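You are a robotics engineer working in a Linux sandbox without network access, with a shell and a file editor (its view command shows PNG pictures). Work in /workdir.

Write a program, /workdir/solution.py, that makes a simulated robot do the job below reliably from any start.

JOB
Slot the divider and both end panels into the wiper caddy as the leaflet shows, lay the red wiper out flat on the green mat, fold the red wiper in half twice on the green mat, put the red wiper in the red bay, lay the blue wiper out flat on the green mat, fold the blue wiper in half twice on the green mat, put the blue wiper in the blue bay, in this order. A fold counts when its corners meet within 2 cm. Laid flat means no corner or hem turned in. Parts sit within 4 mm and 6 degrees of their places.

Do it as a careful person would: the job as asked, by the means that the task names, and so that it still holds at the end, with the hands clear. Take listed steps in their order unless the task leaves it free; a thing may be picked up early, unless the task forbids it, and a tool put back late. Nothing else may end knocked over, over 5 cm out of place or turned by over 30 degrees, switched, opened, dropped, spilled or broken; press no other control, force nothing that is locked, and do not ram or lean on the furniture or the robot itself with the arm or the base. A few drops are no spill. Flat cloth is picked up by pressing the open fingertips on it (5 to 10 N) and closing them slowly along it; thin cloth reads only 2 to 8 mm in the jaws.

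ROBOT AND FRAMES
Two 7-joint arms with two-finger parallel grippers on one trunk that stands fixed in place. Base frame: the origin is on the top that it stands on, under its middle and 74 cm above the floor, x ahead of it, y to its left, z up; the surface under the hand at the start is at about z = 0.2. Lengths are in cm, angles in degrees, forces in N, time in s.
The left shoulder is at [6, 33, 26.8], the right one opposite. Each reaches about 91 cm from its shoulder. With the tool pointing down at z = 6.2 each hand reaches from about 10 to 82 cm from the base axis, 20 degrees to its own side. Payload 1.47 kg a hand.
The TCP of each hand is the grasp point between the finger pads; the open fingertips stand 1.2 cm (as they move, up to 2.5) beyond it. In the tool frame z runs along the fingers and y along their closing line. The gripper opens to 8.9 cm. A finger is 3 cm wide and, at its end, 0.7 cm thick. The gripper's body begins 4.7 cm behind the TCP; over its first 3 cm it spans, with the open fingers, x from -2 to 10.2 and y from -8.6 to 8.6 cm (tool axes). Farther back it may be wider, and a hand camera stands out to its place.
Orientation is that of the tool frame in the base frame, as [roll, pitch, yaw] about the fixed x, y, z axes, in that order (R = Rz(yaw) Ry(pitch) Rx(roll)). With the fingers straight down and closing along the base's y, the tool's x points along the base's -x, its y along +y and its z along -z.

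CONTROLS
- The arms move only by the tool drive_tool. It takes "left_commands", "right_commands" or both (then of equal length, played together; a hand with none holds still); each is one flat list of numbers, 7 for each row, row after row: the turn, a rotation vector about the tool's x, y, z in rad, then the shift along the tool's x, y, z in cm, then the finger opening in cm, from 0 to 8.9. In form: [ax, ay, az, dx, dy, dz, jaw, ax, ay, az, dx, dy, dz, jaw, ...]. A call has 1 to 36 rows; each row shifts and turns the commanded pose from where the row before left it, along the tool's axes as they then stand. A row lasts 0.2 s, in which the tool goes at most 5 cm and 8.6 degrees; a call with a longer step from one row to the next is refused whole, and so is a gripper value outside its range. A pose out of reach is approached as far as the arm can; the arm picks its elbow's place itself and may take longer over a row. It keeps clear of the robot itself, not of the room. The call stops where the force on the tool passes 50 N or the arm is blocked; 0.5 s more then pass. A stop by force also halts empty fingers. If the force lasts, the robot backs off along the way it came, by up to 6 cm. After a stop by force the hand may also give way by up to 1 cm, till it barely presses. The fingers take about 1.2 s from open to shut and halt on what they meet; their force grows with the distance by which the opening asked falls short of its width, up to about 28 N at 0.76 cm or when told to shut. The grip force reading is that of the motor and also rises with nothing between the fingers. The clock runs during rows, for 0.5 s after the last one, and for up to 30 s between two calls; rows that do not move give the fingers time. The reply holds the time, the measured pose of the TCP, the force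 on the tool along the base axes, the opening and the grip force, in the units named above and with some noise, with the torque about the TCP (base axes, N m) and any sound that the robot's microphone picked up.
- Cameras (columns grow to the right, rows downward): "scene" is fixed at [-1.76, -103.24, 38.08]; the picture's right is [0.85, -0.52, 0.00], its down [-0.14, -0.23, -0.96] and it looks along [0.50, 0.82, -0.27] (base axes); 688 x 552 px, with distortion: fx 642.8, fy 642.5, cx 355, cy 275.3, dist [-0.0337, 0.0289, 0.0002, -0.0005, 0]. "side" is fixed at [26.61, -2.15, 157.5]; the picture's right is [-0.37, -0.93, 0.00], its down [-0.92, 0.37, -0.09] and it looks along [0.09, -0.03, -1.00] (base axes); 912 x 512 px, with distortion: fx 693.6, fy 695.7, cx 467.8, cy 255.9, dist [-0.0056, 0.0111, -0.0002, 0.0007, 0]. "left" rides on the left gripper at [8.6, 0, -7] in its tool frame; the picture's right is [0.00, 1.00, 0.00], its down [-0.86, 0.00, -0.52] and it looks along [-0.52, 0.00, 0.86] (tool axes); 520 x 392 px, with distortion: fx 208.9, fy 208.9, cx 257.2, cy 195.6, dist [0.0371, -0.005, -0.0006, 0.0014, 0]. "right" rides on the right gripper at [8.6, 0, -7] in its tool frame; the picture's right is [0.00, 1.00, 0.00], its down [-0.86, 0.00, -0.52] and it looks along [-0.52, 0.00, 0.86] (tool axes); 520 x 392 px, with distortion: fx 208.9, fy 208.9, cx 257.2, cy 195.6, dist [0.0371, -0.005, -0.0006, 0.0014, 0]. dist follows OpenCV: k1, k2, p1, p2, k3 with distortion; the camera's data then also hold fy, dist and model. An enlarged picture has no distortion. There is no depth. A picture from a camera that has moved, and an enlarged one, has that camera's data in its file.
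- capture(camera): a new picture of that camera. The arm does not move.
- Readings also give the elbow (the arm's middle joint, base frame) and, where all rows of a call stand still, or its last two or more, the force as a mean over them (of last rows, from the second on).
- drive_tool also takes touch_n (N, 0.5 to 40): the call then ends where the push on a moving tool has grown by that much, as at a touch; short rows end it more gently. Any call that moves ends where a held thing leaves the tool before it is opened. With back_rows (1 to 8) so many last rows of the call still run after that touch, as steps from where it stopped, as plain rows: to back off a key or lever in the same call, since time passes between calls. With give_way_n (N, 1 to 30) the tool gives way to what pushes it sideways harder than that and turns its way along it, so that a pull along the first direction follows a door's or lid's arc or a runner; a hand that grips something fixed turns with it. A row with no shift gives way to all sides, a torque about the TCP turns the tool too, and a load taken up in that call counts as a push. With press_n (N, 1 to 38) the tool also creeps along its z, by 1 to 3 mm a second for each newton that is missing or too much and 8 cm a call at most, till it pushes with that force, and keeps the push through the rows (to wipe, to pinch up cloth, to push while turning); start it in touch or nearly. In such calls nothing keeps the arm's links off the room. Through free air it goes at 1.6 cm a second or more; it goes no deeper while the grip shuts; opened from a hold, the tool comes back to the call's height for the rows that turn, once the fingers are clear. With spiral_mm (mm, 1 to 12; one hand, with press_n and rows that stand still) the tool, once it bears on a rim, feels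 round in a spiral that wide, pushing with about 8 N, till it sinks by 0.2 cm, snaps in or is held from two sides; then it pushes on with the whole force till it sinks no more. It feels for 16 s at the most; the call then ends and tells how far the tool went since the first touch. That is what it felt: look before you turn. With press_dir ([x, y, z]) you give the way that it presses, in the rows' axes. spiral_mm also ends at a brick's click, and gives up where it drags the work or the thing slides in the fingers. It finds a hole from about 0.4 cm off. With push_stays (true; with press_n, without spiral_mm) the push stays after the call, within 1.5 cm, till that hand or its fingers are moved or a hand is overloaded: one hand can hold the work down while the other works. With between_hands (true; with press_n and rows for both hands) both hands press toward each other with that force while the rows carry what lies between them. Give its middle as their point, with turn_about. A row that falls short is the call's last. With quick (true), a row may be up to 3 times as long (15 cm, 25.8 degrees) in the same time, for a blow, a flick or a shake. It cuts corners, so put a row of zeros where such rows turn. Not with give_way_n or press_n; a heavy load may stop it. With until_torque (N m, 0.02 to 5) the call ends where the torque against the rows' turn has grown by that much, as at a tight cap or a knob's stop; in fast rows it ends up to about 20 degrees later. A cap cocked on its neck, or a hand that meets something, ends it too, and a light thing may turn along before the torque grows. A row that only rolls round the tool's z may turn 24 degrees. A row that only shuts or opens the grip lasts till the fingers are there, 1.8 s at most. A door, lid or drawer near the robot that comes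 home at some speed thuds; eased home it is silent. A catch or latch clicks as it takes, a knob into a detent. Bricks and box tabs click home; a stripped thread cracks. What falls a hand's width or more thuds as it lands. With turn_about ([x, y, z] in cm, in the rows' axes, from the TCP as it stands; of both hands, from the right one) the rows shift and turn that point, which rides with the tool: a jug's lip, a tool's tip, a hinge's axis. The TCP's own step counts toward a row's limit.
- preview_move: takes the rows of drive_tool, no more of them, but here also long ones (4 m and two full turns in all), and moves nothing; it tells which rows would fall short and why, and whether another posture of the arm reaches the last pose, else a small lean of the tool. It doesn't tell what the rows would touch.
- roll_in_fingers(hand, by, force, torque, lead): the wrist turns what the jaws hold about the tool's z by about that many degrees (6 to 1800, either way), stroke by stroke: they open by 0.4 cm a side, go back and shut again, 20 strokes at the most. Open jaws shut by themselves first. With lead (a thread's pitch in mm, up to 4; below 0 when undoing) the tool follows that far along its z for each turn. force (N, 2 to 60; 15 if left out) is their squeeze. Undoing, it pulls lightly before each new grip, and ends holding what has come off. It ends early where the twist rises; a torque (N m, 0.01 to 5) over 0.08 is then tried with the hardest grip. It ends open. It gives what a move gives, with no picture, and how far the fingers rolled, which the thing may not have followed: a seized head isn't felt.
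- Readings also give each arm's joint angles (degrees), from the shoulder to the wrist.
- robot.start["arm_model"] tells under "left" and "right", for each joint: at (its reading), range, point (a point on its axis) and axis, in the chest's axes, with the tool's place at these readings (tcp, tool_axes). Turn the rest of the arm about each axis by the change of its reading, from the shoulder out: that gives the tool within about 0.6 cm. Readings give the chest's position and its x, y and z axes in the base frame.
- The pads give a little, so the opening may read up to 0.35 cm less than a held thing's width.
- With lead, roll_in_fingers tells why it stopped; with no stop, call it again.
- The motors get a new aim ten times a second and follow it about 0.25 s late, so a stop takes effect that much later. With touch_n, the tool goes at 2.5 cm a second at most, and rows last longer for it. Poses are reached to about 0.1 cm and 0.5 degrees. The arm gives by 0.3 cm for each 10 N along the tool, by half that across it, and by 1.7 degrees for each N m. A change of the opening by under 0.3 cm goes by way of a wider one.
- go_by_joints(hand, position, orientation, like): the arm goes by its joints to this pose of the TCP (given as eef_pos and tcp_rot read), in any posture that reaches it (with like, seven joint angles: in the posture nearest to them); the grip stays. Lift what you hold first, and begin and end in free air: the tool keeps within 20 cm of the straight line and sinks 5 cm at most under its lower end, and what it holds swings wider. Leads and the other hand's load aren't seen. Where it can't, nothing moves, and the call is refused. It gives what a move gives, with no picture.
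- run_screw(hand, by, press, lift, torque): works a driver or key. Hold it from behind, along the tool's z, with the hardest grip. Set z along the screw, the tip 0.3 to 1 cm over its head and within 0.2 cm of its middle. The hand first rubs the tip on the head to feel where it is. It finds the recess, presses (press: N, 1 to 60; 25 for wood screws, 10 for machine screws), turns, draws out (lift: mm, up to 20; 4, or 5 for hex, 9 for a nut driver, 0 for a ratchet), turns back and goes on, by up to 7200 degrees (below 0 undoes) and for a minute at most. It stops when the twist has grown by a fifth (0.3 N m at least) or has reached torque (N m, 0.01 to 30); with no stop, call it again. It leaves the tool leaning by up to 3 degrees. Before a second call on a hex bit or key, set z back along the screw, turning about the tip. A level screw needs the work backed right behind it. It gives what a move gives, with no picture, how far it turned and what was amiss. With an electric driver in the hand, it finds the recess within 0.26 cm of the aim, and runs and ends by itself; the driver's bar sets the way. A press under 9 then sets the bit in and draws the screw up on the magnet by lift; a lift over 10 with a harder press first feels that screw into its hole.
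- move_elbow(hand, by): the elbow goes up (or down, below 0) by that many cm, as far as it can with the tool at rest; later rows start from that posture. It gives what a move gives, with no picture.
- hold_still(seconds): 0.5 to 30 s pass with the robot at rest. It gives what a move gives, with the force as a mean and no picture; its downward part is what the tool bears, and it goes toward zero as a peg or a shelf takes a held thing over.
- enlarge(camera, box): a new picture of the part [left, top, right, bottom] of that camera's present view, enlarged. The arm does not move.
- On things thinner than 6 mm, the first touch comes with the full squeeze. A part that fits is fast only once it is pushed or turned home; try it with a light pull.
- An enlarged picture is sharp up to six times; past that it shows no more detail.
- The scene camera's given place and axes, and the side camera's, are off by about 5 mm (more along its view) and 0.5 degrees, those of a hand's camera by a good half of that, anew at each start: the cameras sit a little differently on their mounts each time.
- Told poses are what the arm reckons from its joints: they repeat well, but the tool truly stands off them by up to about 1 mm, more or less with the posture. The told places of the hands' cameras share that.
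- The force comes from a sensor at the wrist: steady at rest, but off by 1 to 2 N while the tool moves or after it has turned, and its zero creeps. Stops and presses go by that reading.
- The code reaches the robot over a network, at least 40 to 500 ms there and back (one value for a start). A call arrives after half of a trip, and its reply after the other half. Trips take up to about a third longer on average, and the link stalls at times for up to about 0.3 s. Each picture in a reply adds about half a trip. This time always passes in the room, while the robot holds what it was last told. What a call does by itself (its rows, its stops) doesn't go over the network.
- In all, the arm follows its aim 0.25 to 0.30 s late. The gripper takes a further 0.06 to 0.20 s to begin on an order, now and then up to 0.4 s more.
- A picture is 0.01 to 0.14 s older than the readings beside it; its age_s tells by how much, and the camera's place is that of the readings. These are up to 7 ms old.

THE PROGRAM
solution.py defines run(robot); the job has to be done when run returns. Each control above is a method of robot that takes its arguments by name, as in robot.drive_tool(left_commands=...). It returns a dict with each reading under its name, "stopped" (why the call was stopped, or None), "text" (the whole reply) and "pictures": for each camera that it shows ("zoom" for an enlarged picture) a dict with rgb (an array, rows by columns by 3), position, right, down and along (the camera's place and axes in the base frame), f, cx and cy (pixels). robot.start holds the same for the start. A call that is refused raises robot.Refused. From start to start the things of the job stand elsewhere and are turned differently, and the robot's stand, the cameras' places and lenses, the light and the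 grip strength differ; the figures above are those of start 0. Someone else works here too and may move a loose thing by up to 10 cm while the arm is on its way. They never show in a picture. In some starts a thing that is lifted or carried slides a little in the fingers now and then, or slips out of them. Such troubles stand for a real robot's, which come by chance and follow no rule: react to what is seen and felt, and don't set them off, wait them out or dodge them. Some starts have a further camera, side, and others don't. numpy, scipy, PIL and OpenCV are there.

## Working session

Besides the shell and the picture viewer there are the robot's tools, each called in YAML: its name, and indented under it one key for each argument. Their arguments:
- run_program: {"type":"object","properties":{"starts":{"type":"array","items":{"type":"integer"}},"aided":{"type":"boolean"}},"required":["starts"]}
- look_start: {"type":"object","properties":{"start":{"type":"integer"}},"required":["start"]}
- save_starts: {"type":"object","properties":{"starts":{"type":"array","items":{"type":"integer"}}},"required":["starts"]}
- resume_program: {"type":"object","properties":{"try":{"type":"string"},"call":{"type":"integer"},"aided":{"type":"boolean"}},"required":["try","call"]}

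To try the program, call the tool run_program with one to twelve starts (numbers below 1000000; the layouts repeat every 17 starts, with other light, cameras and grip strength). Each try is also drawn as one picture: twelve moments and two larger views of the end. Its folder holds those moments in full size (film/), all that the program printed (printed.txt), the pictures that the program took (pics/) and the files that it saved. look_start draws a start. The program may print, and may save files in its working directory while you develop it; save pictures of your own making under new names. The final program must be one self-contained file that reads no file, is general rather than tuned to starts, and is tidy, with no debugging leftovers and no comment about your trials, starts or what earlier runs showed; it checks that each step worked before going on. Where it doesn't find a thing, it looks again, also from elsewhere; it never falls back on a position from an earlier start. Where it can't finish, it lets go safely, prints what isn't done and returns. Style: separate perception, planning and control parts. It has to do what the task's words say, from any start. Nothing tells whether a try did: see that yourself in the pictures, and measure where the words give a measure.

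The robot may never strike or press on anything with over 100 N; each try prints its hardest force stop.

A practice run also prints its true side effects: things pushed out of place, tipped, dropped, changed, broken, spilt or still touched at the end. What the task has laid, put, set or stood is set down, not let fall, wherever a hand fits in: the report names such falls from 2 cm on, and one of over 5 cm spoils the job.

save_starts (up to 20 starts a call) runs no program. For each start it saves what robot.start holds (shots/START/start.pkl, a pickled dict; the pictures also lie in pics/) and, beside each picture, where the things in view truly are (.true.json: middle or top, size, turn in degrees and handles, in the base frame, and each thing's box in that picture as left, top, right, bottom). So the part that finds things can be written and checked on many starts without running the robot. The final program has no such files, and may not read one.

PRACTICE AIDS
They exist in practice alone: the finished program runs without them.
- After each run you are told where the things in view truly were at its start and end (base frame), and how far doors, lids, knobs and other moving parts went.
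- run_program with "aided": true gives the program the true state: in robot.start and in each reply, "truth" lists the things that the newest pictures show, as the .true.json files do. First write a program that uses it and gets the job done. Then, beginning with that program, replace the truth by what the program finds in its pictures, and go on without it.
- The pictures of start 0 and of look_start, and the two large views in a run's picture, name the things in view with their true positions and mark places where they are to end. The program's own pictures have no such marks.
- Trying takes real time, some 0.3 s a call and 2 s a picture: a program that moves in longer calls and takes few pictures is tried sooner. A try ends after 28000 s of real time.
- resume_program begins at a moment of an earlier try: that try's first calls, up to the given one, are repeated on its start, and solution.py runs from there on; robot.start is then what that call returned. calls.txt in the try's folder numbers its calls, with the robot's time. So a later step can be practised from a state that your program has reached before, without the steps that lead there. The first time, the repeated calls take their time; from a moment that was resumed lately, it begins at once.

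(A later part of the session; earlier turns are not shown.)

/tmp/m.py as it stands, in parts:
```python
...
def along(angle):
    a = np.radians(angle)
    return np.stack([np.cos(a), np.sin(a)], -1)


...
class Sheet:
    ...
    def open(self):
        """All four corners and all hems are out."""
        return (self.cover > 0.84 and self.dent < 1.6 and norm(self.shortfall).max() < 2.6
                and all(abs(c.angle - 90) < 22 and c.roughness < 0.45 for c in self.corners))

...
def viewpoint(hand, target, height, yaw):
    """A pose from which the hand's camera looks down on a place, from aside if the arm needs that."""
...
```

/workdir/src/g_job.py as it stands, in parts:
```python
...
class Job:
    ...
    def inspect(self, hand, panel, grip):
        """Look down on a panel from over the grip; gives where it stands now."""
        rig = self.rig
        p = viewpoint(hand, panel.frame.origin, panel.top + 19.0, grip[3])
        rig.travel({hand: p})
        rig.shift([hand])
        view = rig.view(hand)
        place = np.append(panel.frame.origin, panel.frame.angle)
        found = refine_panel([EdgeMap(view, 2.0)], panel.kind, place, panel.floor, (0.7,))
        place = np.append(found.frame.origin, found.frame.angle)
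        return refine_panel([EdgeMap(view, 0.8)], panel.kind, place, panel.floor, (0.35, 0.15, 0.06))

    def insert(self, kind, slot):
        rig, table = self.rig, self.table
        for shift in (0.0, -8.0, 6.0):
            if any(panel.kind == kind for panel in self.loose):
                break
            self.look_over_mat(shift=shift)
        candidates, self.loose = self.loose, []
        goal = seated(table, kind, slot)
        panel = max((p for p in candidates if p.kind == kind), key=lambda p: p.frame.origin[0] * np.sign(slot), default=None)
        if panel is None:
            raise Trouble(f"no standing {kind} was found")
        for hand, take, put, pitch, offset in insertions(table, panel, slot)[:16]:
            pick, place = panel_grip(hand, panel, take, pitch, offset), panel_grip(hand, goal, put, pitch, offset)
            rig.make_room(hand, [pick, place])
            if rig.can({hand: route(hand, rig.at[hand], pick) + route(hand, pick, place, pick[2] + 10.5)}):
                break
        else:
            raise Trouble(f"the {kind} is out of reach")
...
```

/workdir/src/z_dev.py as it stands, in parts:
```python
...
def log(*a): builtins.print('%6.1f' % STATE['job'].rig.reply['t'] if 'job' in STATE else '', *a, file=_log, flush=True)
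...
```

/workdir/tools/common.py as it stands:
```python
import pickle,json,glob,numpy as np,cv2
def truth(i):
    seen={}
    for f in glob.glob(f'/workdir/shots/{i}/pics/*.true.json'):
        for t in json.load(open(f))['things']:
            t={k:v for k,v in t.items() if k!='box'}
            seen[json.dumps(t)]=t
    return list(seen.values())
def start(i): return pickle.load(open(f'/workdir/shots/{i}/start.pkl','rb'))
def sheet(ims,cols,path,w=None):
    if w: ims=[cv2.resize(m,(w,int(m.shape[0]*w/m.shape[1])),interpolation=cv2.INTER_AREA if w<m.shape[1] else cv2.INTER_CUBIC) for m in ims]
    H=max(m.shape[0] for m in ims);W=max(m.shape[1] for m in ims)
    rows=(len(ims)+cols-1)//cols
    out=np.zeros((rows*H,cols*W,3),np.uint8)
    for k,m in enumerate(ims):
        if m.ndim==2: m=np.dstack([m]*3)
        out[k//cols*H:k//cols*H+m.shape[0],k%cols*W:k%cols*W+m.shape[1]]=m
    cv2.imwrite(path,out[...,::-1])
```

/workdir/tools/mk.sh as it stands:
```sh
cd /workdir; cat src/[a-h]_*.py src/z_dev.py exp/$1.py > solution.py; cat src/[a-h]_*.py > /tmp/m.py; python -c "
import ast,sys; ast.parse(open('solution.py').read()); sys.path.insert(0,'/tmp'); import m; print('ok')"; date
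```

View /workdir/v/a.png

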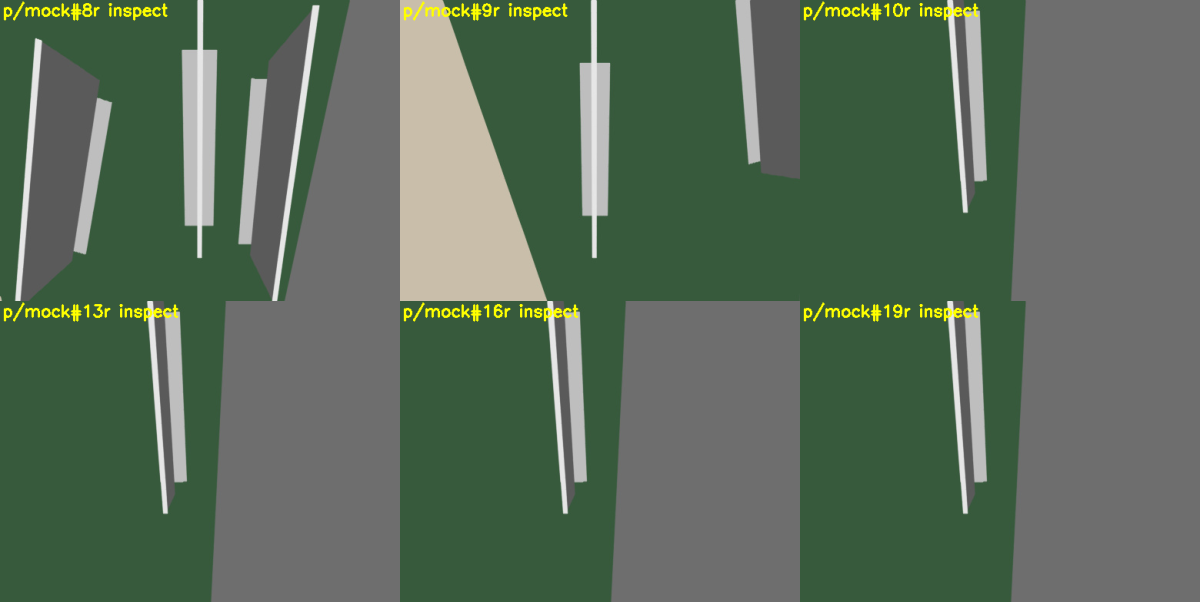

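```bash
cd /workdir && python - <<'E'
s=open('src/g_job.py').read()
s=s.replace('''        panel = max((p for p in candidates if p.kind == kind), key=lambda p: p.frame.origin[0] * np.sign(slot), default=None)
''','''        likeliest = [p for p in candidates if p.kind == kind][:2 if slot > 0 else 1]
        panel = max(likeliest, key=lambda p: p.frame.origin[0] + 100 * min(p.score, 0.5), default=None)
''')
s=s.replace("p = viewpoint(hand, panel.frame.origin, panel.top + 19.0, grip[3])","p = viewpoint(hand, panel.frame.origin - 2.5 * along(grip[3]), panel.top + 19.0, grip[3])")
open('src/g_job.py','w').write(s)
E
sh tools/mk.sh f1; python tools/mock.py 7 | tail -3; cat > tools/lg.sh <<'E'
# lg.sh prefix width [grep pattern]
for d in $(ls -d /workdir/runs/$1* | sort -V); do echo "== $(basename $d)"; grep -E "${3:-.}" $d/log.txt | cut -c1-${2:-200}; done; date
E
```

```text
ok
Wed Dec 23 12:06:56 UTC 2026
         unseen
 216.4 end; real 2
```

run_program:
  starts: [0,1,2,4,5,6,7,8,9,12,14,16]
  aided: true

```text
start 0: the program ran to its end; ended at 819 s after 458 calls; force stops 0; side effects: none; picture: runs/025_start0/film.png
truly, at the start (base frame, cm): caddy end panel middle [24.2, -4.3, 4.5], turned -141.0 degrees; caddy divider middle [24.1, -22.2, 2.7], turned 8.0 degrees; caddy end panel middle [41.3, -18.9, 4.5], turned -111.0 degrees; red wiper middle [25.8, 26.7, 1.8], its own corners [[33.6, 17.7, 0.1], [29.2, 27.1, 0.1], [24.3, 36.8, 0.1], [23.5, 18.6, 0.6]], 24% lying open; green mat top [47.3, -19.0, 0.2], turned 90.0 degrees; red bay top [32.6, -41.0, 0.6], turned 90.0 degrees; blue wiper middle [53.6, 26.9, 1.7], its own corners [[60.3, 21.1, 0.1], [55.9, 27.6, 0.1], [44.2, 37.1, 0.1], [54.5, 22.0, 2.5]], 24% lying open;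 blue bay top [50.4, -41.0, 0.6], turned 90.0 degrees; wiper caddy leaflet middle [61.0, -8.4, 13.5], turned -91.0 degrees; wiper caddy middle [41.5, -41.0, 3.0], turned -90.0 degrees
truly, at the end (base frame, cm): caddy end panel middle [23.7, -41.0, 4.9], turned -90.0 degrees; caddy divider middle [41.5, -40.9, 3.1], turned 90.0 degrees; caddy end panel middle [59.4, -40.9, 4.9], turned -90.0 degrees; red wiper middle [36.1, 0.8, 2.2], its own corners [[36.4, 13.3, 0.0], [36.9, -3.1, 1.4], [41.3, 4.1, 1.2], [41.7, -4.3, 0.7]], 22% lying open; green mat top [47.3, -19.0, 0.2], turned 90.0 degrees; red bay top [32.6, -41.0, 0.6], turned 90.0 degrees; blue wiper middle [53.6, 26.9, 1.7], its own corners [[60.3, 21.1, 0.1], [55.9, 27.6, 0.1], [44.2, 37.1, 0.1], [54.5, 22.0, 2.5]], 24% lying open; blue bay top [50.4, -41.0, 0.6], turned 90.0 degrees; wiper caddy leaflet middle [61.5, -8.4, 13.5], turned -89.0 degrees; wiper caddy middle [41.5, -41.0, 3.0], turned -90.0 degrees

start 1: the program ran to its end; ended at 189 s after 112 calls; force stops 0; side effects: none; picture: runs/025_start1/film.png
truly, at the start (base frame, cm): caddy end panel middle [24.4, 17.2, 4.5], turned -65.0 degrees; caddy divider middle [33.5, 17.5, 2.7], turned -90.0 degrees; caddy end panel middle [39.8, 21.9, 4.5], turned -101.0 degrees; red wiper middle [26.6, 66.8, 1.5], its own corners [[33.6, 58.0, 0.1], [30.1, 69.7, 0.1], [23.1, 75.2, 0.1], [26.1, 56.8, 0.1]], 31% lying open; green mat top [47.2, 16.0, 0.2], turned 90.0 degrees; red bay top [32.6, -6.0, 0.6], turned 90.0 degrees; blue wiper middle [57.4, 59.4, 1.3], its own corners [[60.5, 51.7, 0.1], [59.1, 59.2, 0.1], [51.5, 72.2, 0.1], [64.9, 64.2, 0.3]], 29% lying open; blue bay top [50.4, -6.0, 0.6], turned 90.0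 degrees; wiper caddy middle [41.5, -6.0, 3.0], turned -90.0 degrees; wiper caddy leaflet middle [61.2, 27.1, 13.5], turned -86.0 degrees; red hose plug middle [32.2, -23.6, 0.8], turned 0.0 degrees; red hose plug middle [24.2, -23.6, 0.8], turned 0.0 degrees; blue hose plug middle [36.2, -29.1, 0.8], turned 0.0 degrees
truly, at the end (base frame, cm): caddy end panel middle [24.4, 17.2, 4.5], turned -65.0 degrees; caddy divider middle [41.7, -5.7, 3.1], turned -89.0 degrees; caddy end panel middle [43.5, 5.9, 3.5], turned -178.0 degrees; red wiper middle [26.6, 66.8, 1.5], its own corners [[33.6, 58.0, 0.1], [30.1, 69.7, 0.1], [23.1, 75.2, 0.1], [26.1, 56.8, 0.1]], 31% lying open; green mat top [47.2, 16.0, 0.2], turned 90.0 degrees; red bay top [32.7, -5.8, 0.6], turned 91.0 degrees; blue wiper middle [57.4, 59.4, 1.3], its own corners [[60.5, 51.7, 0.1], [59.1, 59.2, 0.1], [51.5, 72.2, 0.1], [64.9, 64.2, 0.3]], 29% lying open; blue bay top [50.5, -5.5, 0.6], turned 91.0 degrees; wiper caddy middle [41.6, -5.6, 3.0], turned -89.0 degrees; wiper caddy leaflet middle [61.3, 27.2, 13.5], turned -85.0 degrees; red hose plug middle [32.2, -23.6, 0.8], turned 0.0 degrees; red hose plug middle [24.2, -23.6, 0.8], turned 0.0 degrees; blue hose plug middle [36.2, -29.1, 0.8], turned 0.0 degrees; blue hose plug middle [28.2, -29.1, 0.8], turned 0.0 degrees; yellow hose plug middle [40.2, -35.6, 0.8], turned 0.0 degrees

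start 2: the program ran to its end; ended at 997 s after 506 calls; force stops 0; side effects: none; picture: runs/025_start2/film.png
truly, at the start (base frame, cm): caddy end panel middle [22.1, 10.6, 4.5], turned -141.0 degrees; caddy divider middle [33.1, 14.1, 2.7], turned -89.0 degrees; caddy end panel middle [42.9, 12.2, 4.5], turned 126.0 degrees; red wiper middle [24.7, 58.3, 1.9], its own corners [[26.5, 47.4, 0.1], [28.6, 57.8, 0.1], [28.3, 65.0, 0.1], [19.0, 51.0, 1.1]], 22% lying open; green mat top [47.3, 6.0, 0.2], turned 90.0 degrees; red bay top [32.6, -16.0, 0.6], turned 90.0 degrees; blue wiper middle [48.6, 58.7, 1.7], its own corners [[55.7, 53.1, 0.1], [51.6, 59.7, 0.1], [41.6, 69.6, 0.1], [43.7, 51.8, 0.1]], 27% lying open; blue bay top [50.4, -16.0, 0.6], turned 90.0 degrees; wiper caddy leaflet middle [61.6, 16.7, 13.5], turned -88.0 degrees; wiper caddy middle [41.5, -16.0, 3.0], turned -90.0 degrees
truly, at the end (base frame, cm): caddy end panel middle [23.7, -16.0, 4.9], turned -90.0 degrees; caddy divider middle [41.6, -15.9, 3.1], turned -90.0 degrees; caddy end panel middle [59.3, -16.0, 4.9], turned 90.0 degrees; red wiper middle [40.1, 22.1, 1.3], its own corners [[44.5, 7.4, 3.5], [35.8, 20.7, 2.4], [29.8, 32.6, 0.3], [35.6, 14.6, 0.9]], 37% lying open; green mat top [47.3, 6.0, 0.2], turned 90.0 degrees; red bay top [32.6, -16.0, 0.6], turned 90.0 degrees; blue wiper middle [48.6, 58.7, 1.7], its own corners [[55.7, 53.1, 0.1], [51.6, 59.7, 0.1], [41.6, 69.6, 0.1], [43.7, 51.8, 0.1]], 27% lying open; blue bay top [50.4, -16.0, 0.6], turned 90.0 degrees; wiper caddy leaflet middle [61.6, 16.7, 13.5], turned -88.0 degrees; blue hose plug middle [28.2, -39.1, 0.8], turned 0.0 degrees; blue hose plug middle [36.2, -39.1, 0.8],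 turned 0.0 degrees; yellow hose plug middle [40.2, -45.6, 0.8], turned 0.0 degrees; red hose plug middle [24.2, -33.6, 0.8], turned 0.0 degrees; red hose plug middle [32.2, -33.6, 0.8], turned 0.0 degrees

start 4: the program ran to its end; ended at 156 s after 150 calls; force stops 0; side effects: none; picture: runs/025_start4/film.png
truly, at the start (base frame, cm): caddy end panel middle [33.7, 2.2, 4.5], turned -95.0 degrees; caddy divider middle [26.9, -6.1, 2.7], turned -80.0 degrees; caddy end panel middle [41.9, -5.1, 4.5], turned -85.0 degrees; red wiper middle [25.4, 42.4, 2.4], its own corners [[29.9, 32.9, 0.1], [28.5, 42.2, 0.1], [25.5, 51.0, 0.1], [27.3, 38.0, 2.9]], 16% lying open; green mat top [42.3, -9.0, 0.2], turned 90.0 degrees; red bay top [27.6, -31.0, 0.6], turned 90.0 degrees; blue wiper middle [49.2, 39.0, 1.7], its own corners [[57.4, 37.2, 0.1], [50.4, 41.9, 0.1], [40.3, 47.1, 0.1], [49.8, 33.3, 3.4]], 21% lying open; blue bay top [45.4, -31.0, 0.6], turned 90.0 degrees; wiper caddy leaflet middle [56.9, 1.8, 13.5], turned -94.0 degrees; wiper caddy middle [36.5, -31.0, 3.0], turned -90.0 degrees
truly, at the end (base frame, cm): caddy end panel middle [33.7, 2.2, 4.5], turned -95.0 degrees; caddy divider middle [36.5, -31.0, 3.1], turned -90.0 degrees; caddy end panel middle [54.2, -31.0, 4.9], turned -90.0 degrees; red wiper middle [25.4, 42.4, 2.4], its own corners [[29.9, 32.9, 0.1], [28.5, 42.2, 0.1], [25.5, 51.0, 0.1], [27.3, 38.0, 2.9]], 16% lying open; green mat top [42.3, -9.0, 0.2], turned 90.0 degrees; red bay top [27.6, -31.0, 0.6], turned 90.0 degrees; blue wiper middle [49.2, 39.0, 1.7], its own corners [[57.4, 37.2, 0.1], [50.4, 41.9, 0.1], [40.3, 47.1, 0.1], [49.8, 33.3, 3.4]], 21% lying open; blue bay top [45.4,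 -31.0, 0.6], turned 90.0 degrees; red hose plug middle [27.2, -48.6, 0.8], turned 0.0 degrees; blue hose plug middle [23.2, -54.1, 0.8], turned 0.0 degrees; red hose plug middle [19.2, -48.6, 0.8], turned 0.0 degrees; blue hose plug middle [31.2, -54.1, 0.8], turned 0.0 degrees; yellow hose plug middle [35.2, -60.6, 0.8], turned 0.0 degrees; wiper caddy middle [36.5, -31.0, 3.0], turned -90.0 degrees

start 5: the program ran to its end; ended at 376 s after 199 calls; force stops 0; side effects: wiper red is still touched; picture: runs/025_start5/film.png
truly, at the start (base frame, cm): caddy end panel middle [28.5, -9.9, 4.5], turned 96.0 degrees; caddy divider middle [46.7, -6.4, 2.7], turned 87.0 degrees; caddy end panel middle [38.1, -8.2, 4.5], turned -63.0 degrees; red wiper middle [25.2, 35.0, 2.0], its own corners [[29.1, 24.6, 0.5], [30.3, 35.7, 0.1], [27.5, 42.6, 0.1], [19.1, 31.7, 1.4]], 20% lying open; green mat top [47.3, -9.0, 0.2], turned 90.0 degrees; red bay top [32.6, -31.0, 0.6], turned 90.0 degrees; blue wiper middle [47.9, 37.7, 1.7], its own corners [[53.6, 32.9, 0.1], [49.3, 39.5, 0.1], [41.7, 49.3, 0.1], [40.0, 30.9, 0.1]], 27% lying open; blue bay top [50.4, -31.0, 0.6], turned 90.0 degrees; wiper caddy leaflet middle [62.7, 1.3, 13.5], turned -88.0 degrees; wiper caddy middle [41.5, -31.0, 3.0], turned -90.0 degrees
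truly, at the end (base frame, cm): caddy end panel middle [23.6, -30.9, 4.9], turned 90.0 degrees; caddy divider middle [41.6, -30.9, 3.1], turned 90.0 degrees; caddy end panel middle [59.3, -30.9, 4.9], turned -90.0 degrees; red wiper middle [36.3, 0.1, 0.5], its own corners [[50.1, -13.5, 0.5], [49.2, 13.7, 0.3], [26.9, 14.0, 0.3], [25.8, -13.7, 0.3]], 88% lying open; green mat top [47.3, -9.0, 0.2], turned 90.0 degrees; red bay top [32.6, -31.0, 0.6], turned 90.0 degrees; blue wiper middle [47.9, 37.7, 1.7], its own corners [[53.6, 32.9, 0.1], [49.3, 39.5, 0.1], [41.7, 49.3, 0.1], [40.0, 30.9, 0.1]], 27% lying open; blue bay top [50.4, -31.0, 0.6], turned 90.0 degrees; wiper caddy middle [41.5, -31.0, 3.0], turned -90.0 degrees; wiper caddy leaflet middle [62.7, 1.3, 13.5], turned -88.0 degrees; red hose plug middle [24.2, -48.6, 0.8], turned 0.0 degrees; red hose plug middle [32.2, -48.6, 0.8], turned 0.0 degrees; blue hose plug middle [28.2, -54.1, 0.8], turned 0.0 degrees; blue hose plug middle [36.2, -54.1, 0.8], turned 0.0 degrees

start 6: the program ran to its end; ended at 149 s after 103 calls; force stops 0; side effects: none; picture: runs/025_start6/film.png
truly, at the start (base frame, cm): caddy end panel middle [9.3, 13.3, 4.4], turned 1.0 degrees; caddy divider middle [26.6, 11.4, 2.7], turned -62.0 degrees; caddy end panel middle [39.5, 19.4, 4.5], turned -97.0 degrees; red wiper middle [19.0, 59.4, 1.9], its own corners [[20.7, 49.0, 0.1], [24.4, 58.6, 0.1], [22.7, 67.1, 0.5], [15.8, 51.3, 0.4]], 21% lying open; green mat top [42.3, 11.0, 0.2], turned 90.0 degrees; red bay top [27.6, -11.0, 0.6], turned 90.0 degrees; blue wiper middle [46.6, 60.1, 1.7], its own corners [[51.1, 51.1, 0.1], [48.9, 59.4, 0.1], [42.0, 73.2, 0.1], [52.5, 61.0, 0.1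]], 24% lying open; blue bay top [45.4, -11.0, 0.6], turned 90.0 degrees; wiper caddy leaflet middle [57.0, 21.9, 13.5], turned -87.0 degrees; wiper caddy middle [36.5, -11.0, 3.0], turned -90.0 degrees
truly, at the end (base frame, cm): caddy end panel middle [9.3, 13.3, 4.4], turned 1.0 degrees; caddy divider middle [36.6, -11.0, 3.1], turned -90.0 degrees; caddy end panel middle [54.3, -10.9, 4.9], turned -90.0 degrees; red wiper middle [19.0, 59.4, 1.9], its own corners [[20.7, 49.0, 0.1], [24.4, 58.6, 0.1], [22.7, 67.1, 0.5], [15.8, 51.3, 0.4]], 21% lying open; green mat top [42.3, 11.0, 0.2], turned 90.0 degrees; red bay top [27.6, -11.0, 0.6], turned 90.0 degrees; blue wiper middle [46.6, 60.1, 1.7], its own corners [[51.1, 51.1, 0.1], [48.9, 59.4, 0.1], [42.0, 73.2, 0.1], [52.5, 61.0, 0.1]], 24% lying open; wiper caddy middle [36.5, -11.0, 3.0], turned -90.0 degrees

start 7: the program ran to its end; ended at 1014 s after 513 calls; force stops 0; side effects: none; picture: runs/025_start7/film.png
truly, at the start (base frame, cm): caddy end panel middle [21.6, -24.5, 4.5], turned -87.0 degrees; caddy divider middle [27.4, -26.2, 2.7], turned -86.0 degrees; caddy end panel middle [38.3, -22.3, 4.5], turned -103.0 degrees; red wiper middle [19.4, 16.5, 1.8], its own corners [[25.9, 7.4, 0.1], [23.4, 17.1, 0.2], [16.8, 25.7, 0.1], [17.6, 7.4, 0.9]], 25% lying open; green mat top [42.3, -29.0, 0.2], turned 90.0 degrees; red bay top [27.6, -51.0, 0.6], turned 90.0 degrees; blue wiper middle [47.9, 16.2, 1.6], its own corners [[55.1, 9.0, 0.1], [49.9, 16.0, 0.1], [42.8, 28.9, 0.1], [40.2, 9.3, 0.1]], 30% lying open; blue bay top [45.4, -51.0, 0.6], turned 90.0 degrees; wiper caddy leaflet middle [58.4, -18.0, 13.5], turned -90.0 degrees; wiper caddy middle [36.5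, -51.0, 3.0], turned -90.0 degrees; red hose plug middle [27.2, -68.6, 0.8], turned 0.0 degrees; blue hose plug middle [31.2, -74.1, 0.8], turned 0.0 degrees
truly, at the end (base frame, cm): caddy end panel middle [18.6, -51.1, 4.9], turned -90.0 degrees; caddy divider middle [36.6, -51.0, 3.1], turned -90.0 degrees; caddy end panel middle [54.4, -50.9, 4.9], turned -90.0 degrees; red wiper middle [34.4, -17.4, 1.1], its own corners [[34.4, -12.3, 0.3], [33.3, -1.9, 0.3], [25.6, -11.9, 0.3], [32.6, -27.0, 0.3]], 50% lying open; green mat top [42.3, -29.0, 0.2], turned 90.0 degrees; red bay top [27.6, -51.0, 0.6], turned 90.0 degrees; blue wiper middle [47.9, 16.2, 1.6], its own corners [[55.1, 9.0, 0.1], [49.9, 16.0, 0.1], [42.8, 28.9, 0.1], [40.2, 9.3, 0.1]], 30% lying open; blue bay top [45.4, -51.0, 0.6], turned 90.0 degrees; wiper caddy middle [36.5, -51.0, 3.0], turned -90.0 degrees; wiper caddy leaflet middle [58.3, -17.2, 13.5], turned -91.0 degrees; red hose plug middle [27.2, -68.6, 0.8], turned 0.0 degrees; red hose plug middle [19.2, -68.6, 0.8], turned 0.0 degrees

start 8: the program ran to its end; ended at 170 s after 120 calls; force stops 0; side effects: none; picture: runs/025_start8/film.png
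truly, at the start (base frame, cm): caddy end panel middle [21.2, -15.0, 4.5], turned -45.0 degrees; caddy divider middle [33.1, -12.2, 2.7], turned -91.0 degrees; caddy end panel middle [44.5, -19.1, 4.5], turned 36.0 degrees; red wiper middle [27.4, 30.5, 2.1], its own corners [[31.1, 19.9, 0.1], [30.4, 31.7, 0.1], [27.9, 40.6, 0.1], [29.9, 25.3, 3.2]], 17% lying open; green mat top [47.3, -14.0, 0.2], turned 90.0 degrees; red bay top [32.6, -36.0, 0.6], turned 90.0 degrees; blue wiper middle [46.1, 36.5, 1.5], its own corners [[53.8, 29.2, 0.1], [49.5, 35.9, 0.1], [39.8, 46.4, 0.1], [49.5, 45.0, 0.1]], 28% lying open; blue bay top [50.4, -36.0, 0.6], turned 90.0 degrees; wiper caddy leaflet middle [63.4, -3.0, 13.5], turned -90.0 degrees; wiper caddy middle [41.5, -36.0, 3.0], turned -90.0 degrees
truly, at the end (base frame, cm): caddy end panel middle [21.2, -15.0, 4.5], turned -45.0 degrees; caddy divider middle [41.5, -36.0, 3.1], turned -90.0 degrees; caddy end panel middle [44.5, -19.1, 4.5], turned 36.0 degrees; red wiper middle [27.4, 30.5, 2.1], its own corners [[31.1, 19.9, 0.1], [30.4, 31.7, 0.1], [27.9, 40.6, 0.1], [29.9, 25.3, 3.2]], 17% lying open; green mat top [47.3, -14.0, 0.2], turned 90.0 degrees; red bay top [32.6, -36.0, 0.6], turned 90.0 degrees; blue wiper middle [46.1, 36.5, 1.5], its own corners [[53.8, 29.2, 0.1], [49.5, 35.9, 0.1], [39.8, 46.4, 0.1], [49.5, 45.0, 0.1]], 28% lying open; blue bay top [50.4, -36.0, 0.6], turned 90.0 degrees; red hose plug middle [24.2, -53.6, 0.8], turned 0.0 degrees; red hose plug middle [32.2, -53.6, 0.8], turned 0.0 degrees; blue hose plug middle [28.2, -59.1, 0.8], turned 0.0 degrees; blue hose plug middle [36.2, -59.1, 0.8], turned 0.0 degrees; wiper caddy middle [41.5, -36.0, 3.0], turned -90.0 degrees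; yellow hose plug middle [40.2, -65.6, 0.8], turned 0.0 degrees; wiper caddy leaflet middle [63.4, -3.0, 13.5], turned -90.0 degrees

start 9: the program ran to its end; ended at 281 s after 153 calls; force stops 0; side effects: none; picture: runs/025_start9/film.png
truly, at the start (base frame, cm): caddy end panel middle [17.9, -23.1, 4.5], turned -80.0 degrees; caddy divider middle [26.9, -29.4, 2.7], turned 110.0 degrees; caddy end panel middle [40.8, -19.0, 4.5], turned 63.0 degrees; red wiper middle [24.9, 21.8, 2.3], its own corners [[30.1, 11.8, 0.1], [27.6, 23.7, 0.1], [23.3, 30.2, 0.1], [25.2, 15.1, 0.7]], 18% lying open; green mat top [42.3, -29.0, 0.2], turned 90.0 degrees; red bay top [27.6, -51.0, 0.6], turned 90.0 degrees; blue wiper middle [50.1, 14.7, 1.7], its own corners [[58.5, 10.4, 0.1], [52.7, 15.8, 0.1], [41.5, 24.7, 0.1], [47.6, 6.4, 0.1]], 29% lying open; blue bay top [45.4, -51.0, 0.6], turned 90.0 degrees; wiper caddy leaflet middle [58.4, -18.0, 13.5], turned -90.0 degrees; wiper caddy middle [36.5, -51.0, 3.0], turned -90.0 degrees; red hose plug middle [27.2, -68.6, 0.8], turned 0.0 degrees; blue hose plug middle [31.2, -74.1, 0.8], turned 0.0 degrees
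truly, at the end (base frame, cm): caddy end panel middle [32.5, -14.6, 9.1], turned -92.0 degrees; caddy divider middle [36.6, -50.7, 3.1], turned 91.0 degrees; caddy end panel middle [35.1, -38.7, 3.5], turned 177.0 degrees; red wiper middle [24.9, 21.8, 2.3], its own corners [[30.1, 11.8, 0.1], [27.6, 23.7, 0.1], [23.3, 30.2, 0.1], [25.2, 15.1, 0.7]], 18% lying open; green mat top [42.3, -29.0, 0.2], turned 90.0 degrees; red bay top [27.7, -50.8, 0.6], turned 91.0 degrees; blue wiper middle [50.1, 14.7, 1.7], its own corners [[58.5, 10.4, 0.1], [52.7, 15.8, 0.1], [41.5, 24.7, 0.1], [47.6, 6.4, 0.1]], 29% lying open; blue bay top [45.5, -50.5, 0.6], turned 91.0 degrees; wiper caddy middle [36.6, -50.7, 3.0], turned -89.0 degrees; red hose plug middle [27.2, -68.6, 0.8], turned 0.0 degrees; red hose plug middle [19.2, -68.6, 0.8], turned 0.0 degrees; wiper caddy leaflet middle [59.4, -18.2, 13.5], turned -87.0 degrees; blue hose plug middle [31.2, -74.1, 0.8], turned 0.0 degrees; blue hose plug middle [23.2, -74.1, 0.8], turned 0.0 degrees

start 12: the program ran to its end; ended at 921 s after 511 calls; force stops 0; side effects: none; picture: runs/025_start12/film.png
truly, at the start (base frame, cm): caddy end panel middle [30.2, 3.1, 4.5], turned 78.0 degrees; caddy divider middle [10.2, -6.7, 2.5], turned 75.0 degrees; caddy end panel middle [42.8, 2.0, 4.5], turned -108.0 degrees; red wiper middle [27.8, 40.0, 2.0], its own corners [[32.9, 30.8, 0.1], [32.4, 41.0, 0.1], [27.8, 48.3, 0.1], [28.5, 31.5, 1.0]], 19% lying open; green mat top [47.3, -4.0, 0.2], turned 90.0 degrees; red bay top [32.6, -26.0, 0.6], turned 90.0 degrees; blue wiper middle [55.4, 47.7, 1.6], its own corners [[62.7, 41.0, 0.1], [55.3, 46.1, 0.1], [50.8, 57.8, 0.1], [58.5, 55.6,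 0.1]], 26% lying open; blue bay top [50.4, -26.0, 0.6], turned 90.0 degrees; wiper caddy leaflet middle [62.8, 7.1, 13.5], turned -87.0 degrees; wiper caddy middle [41.5, -26.0, 3.0], turned -90.0 degrees
truly, at the end (base frame, cm): caddy end panel middle [23.6, -26.0, 4.9], turned 90.0 degrees; caddy divider middle [41.5, -26.0, 3.1], turned 90.0 degrees; caddy end panel middle [59.3, -26.0, 4.9], turned 90.0 degrees; red wiper middle [30.3, 0.9, 0.7], its own corners [[30.8, -14.9, 2.7], [43.5, 2.4, 0.3], [28.8, 18.8, 1.9], [36.5, 2.9, 0.8]], 57% lying open; green mat top [47.3, -4.0, 0.2], turned 90.0 degrees; red bay top [32.6, -26.0, 0.6], turned 90.0 degrees; blue wiper middle [55.4, 47.7, 1.6], its own corners [[62.7, 41.0, 0.1], [55.3, 46.1, 0.1], [50.8, 57.8, 0.1], [58.5, 55.6, 0.1]], 26% lying open; blue bay top [50.4, -26.0, 0.6], turned 90.0 degrees; wiper caddy middle [41.5, -26.0, 3.0], turned -90.0 degrees; red hose plug middle [24.2, -43.6, 0.8], turned 0.0 degrees; red hose plug middle [32.2, -43.6, 0.8], turned 0.0 degrees; blue hose plug middle [28.2, -49.1, 0.8], turned 0.0 degrees; wiper caddy leaflet middle [62.8, 7.1, 13.5], turned -87.0 degrees; blue hose plug middle [36.2, -49.1, 0.8], turned 0.0 degrees

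start 14: the program ran to its end; ended at 178 s after 116 calls; force stops 0; side effects: none; picture: runs/025_start14/film.png
truly, at the start (base frame, cm): caddy end panel middle [20.4, -16.2, 4.4], turned 27.0 degrees; caddy divider middle [34.5, -25.3, 2.7], turned 81.0 degrees; caddy end panel middle [48.0, -15.7, 4.5], turned -100.0 degrees; red wiper middle [25.6, 23.3, 1.8], its own corners [[32.1, 13.6, 0.1], [29.0, 25.7, 0.1], [23.1, 33.1, 0.1], [23.0, 14.1, 1.4]], 23% lying open; green mat top [47.3, -24.0, 0.2], turned 90.0 degrees; red bay top [32.6, -46.0, 0.6], turned 90.0 degrees; blue wiper middle [56.1, 22.1, 1.6], its own corners [[63.5, 14.5, 0.2], [58.9, 21.6, 0.1], [49.2, 33.8, 0.1], [56.0, 18.0, 2.8]], 25% lying open; blue bay top [50.4, -46.0, 0.6], turned 90.0 degrees; wiper caddy middle [41.5, -46.0, 3.0], turned -90.0 degrees; wiper caddy leaflet middle [63.5, -12.3, 13.5], turned -91.0 degrees
truly, at the end (base frame, cm): caddy end panel middle [20.4, -16.2, 4.4], turned 27.0 degrees; caddy divider middle [39.1, -23.2, 2.7], turned 90.0 degrees; caddy end panel middle [48.0, -15.7, 4.5], turned -100.0 degrees; red wiper middle [25.6, 23.3, 1.8], its own corners [[32.1, 13.6, 0.1], [29.0, 25.7, 0.1], [23.1, 33.1, 0.1], [23.0, 14.1, 1.4]], 23% lying open; green mat top [47.3, -24.0, 0.2], turned 90.0 degrees; red bay top [32.6, -46.0, 0.6], turned 90.0 degrees; blue wiper middle [56.1, 22.1, 1.6], its own corners [[63.5, 14.5, 0.2], [58.9, 21.6, 0.1], [49.2, 33.8, 0.1], [56.0, 18.0, 2.8]], 25% lying open; blue bay top [50.4, -46.0, 0.6], turned 90.0 degrees; wiper caddy middle [41.5, -46.0, 3.0], turned -90.0 degrees; wiper caddy leaflet middle [63.5, -12.3, 13.5], turned -91.0 degrees; red hose plug middle [32.2, -63.6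, 0.8], turned 0.0 degrees; red hose plug middle [24.2, -63.6, 0.8], turned 0.0 degrees; blue hose plug middle [36.2, -69.1, 0.8], turned 0.0 degrees; yellow hose plug middle [40.2, -75.6, 0.8], turned 0.0 degrees

start 16: the program ran to its end; ended at 883 s after 467 calls; force stops 0; side effects: none; picture: runs/025_start16/film.png
truly, at the start (base frame, cm): caddy end panel middle [25.4, -15.9, 4.5], turned -90.0 degrees; caddy divider middle [38.7, -3.8, 2.7], turned -78.0 degrees; caddy end panel middle [40.1, -21.2, 4.5], turned -1.0 degrees; red wiper middle [28.6, 33.9, 2.2], its own corners [[34.9, 24.5, 0.1], [30.6, 37.2, 0.1], [25.6, 42.6, 0.1], [31.2, 30.5, 2.5]], 17% lying open; green mat top [47.3, -14.0, 0.2], turned 90.0 degrees; red bay top [32.6, -36.0, 0.6], turned 90.0 degrees; blue wiper middle [52.1, 36.6, 1.7], its own corners [[55.4, 28.7, 0.1], [54.0, 36.6, 0.1], [46.5, 48.7, 0.7], [59.0, 40.0, 3.0]], 26% lying open; blue bay top [50.4, -36.0, 0.6], turned 90.0 degrees; wiper caddy leaflet middle [63.4, -3.0, 13.5], turned -90.0 degrees; wiper caddy middle [41.5, -36.0, 3.0], turned -90.0 degrees
truly, at the end (base frame, cm): caddy end panel middle [23.8, -36.0, 4.9], turned -90.0 degrees; caddy divider middle [41.5, -35.9, 3.1], turned -90.0 degrees; caddy end panel middle [59.4, -36.0, 4.9], turned -90.0 degrees; red wiper middle [38.3, -1.3, 0.9], its own corners [[36.4, 15.6, 0.3], [30.4, -4.7, 1.5], [50.3, -14.1, 1.8], [30.5, -5.4, 0.8]], 45% lying open; green mat top [47.3, -14.0, 0.2], turned 90.0 degrees; red bay top [32.6, -36.0, 0.6], turned 90.0 degrees; blue wiper middle [52.1, 36.6, 1.7], its own corners [[55.4, 28.7, 0.1], [54.0, 36.6, 0.1], [46.5, 48.7, 0.7], [59.0, 40.0, 3.0]], 26% lying open; blue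 bay top [50.4, -36.0, 0.6], turned 90.0 degrees; red hose plug middle [24.2, -53.6, 0.8], turned 0.0 degrees; red hose plug middle [32.2, -53.6, 0.8], turned 0.0 degrees; blue hose plug middle [28.2, -59.1, 0.8], turned 0.0 degrees; blue hose plug middle [36.2, -59.1, 0.8], turned 0.0 degrees; wiper caddy leaflet middle [63.4, -3.0, 13.5], turned -90.0 degrees; wiper caddy middle [41.5, -36.0, 3.0], turned -90.0 degrees; yellow hose plug middle [40.2, -65.6, 0.8], turned 0.0 degrees
```

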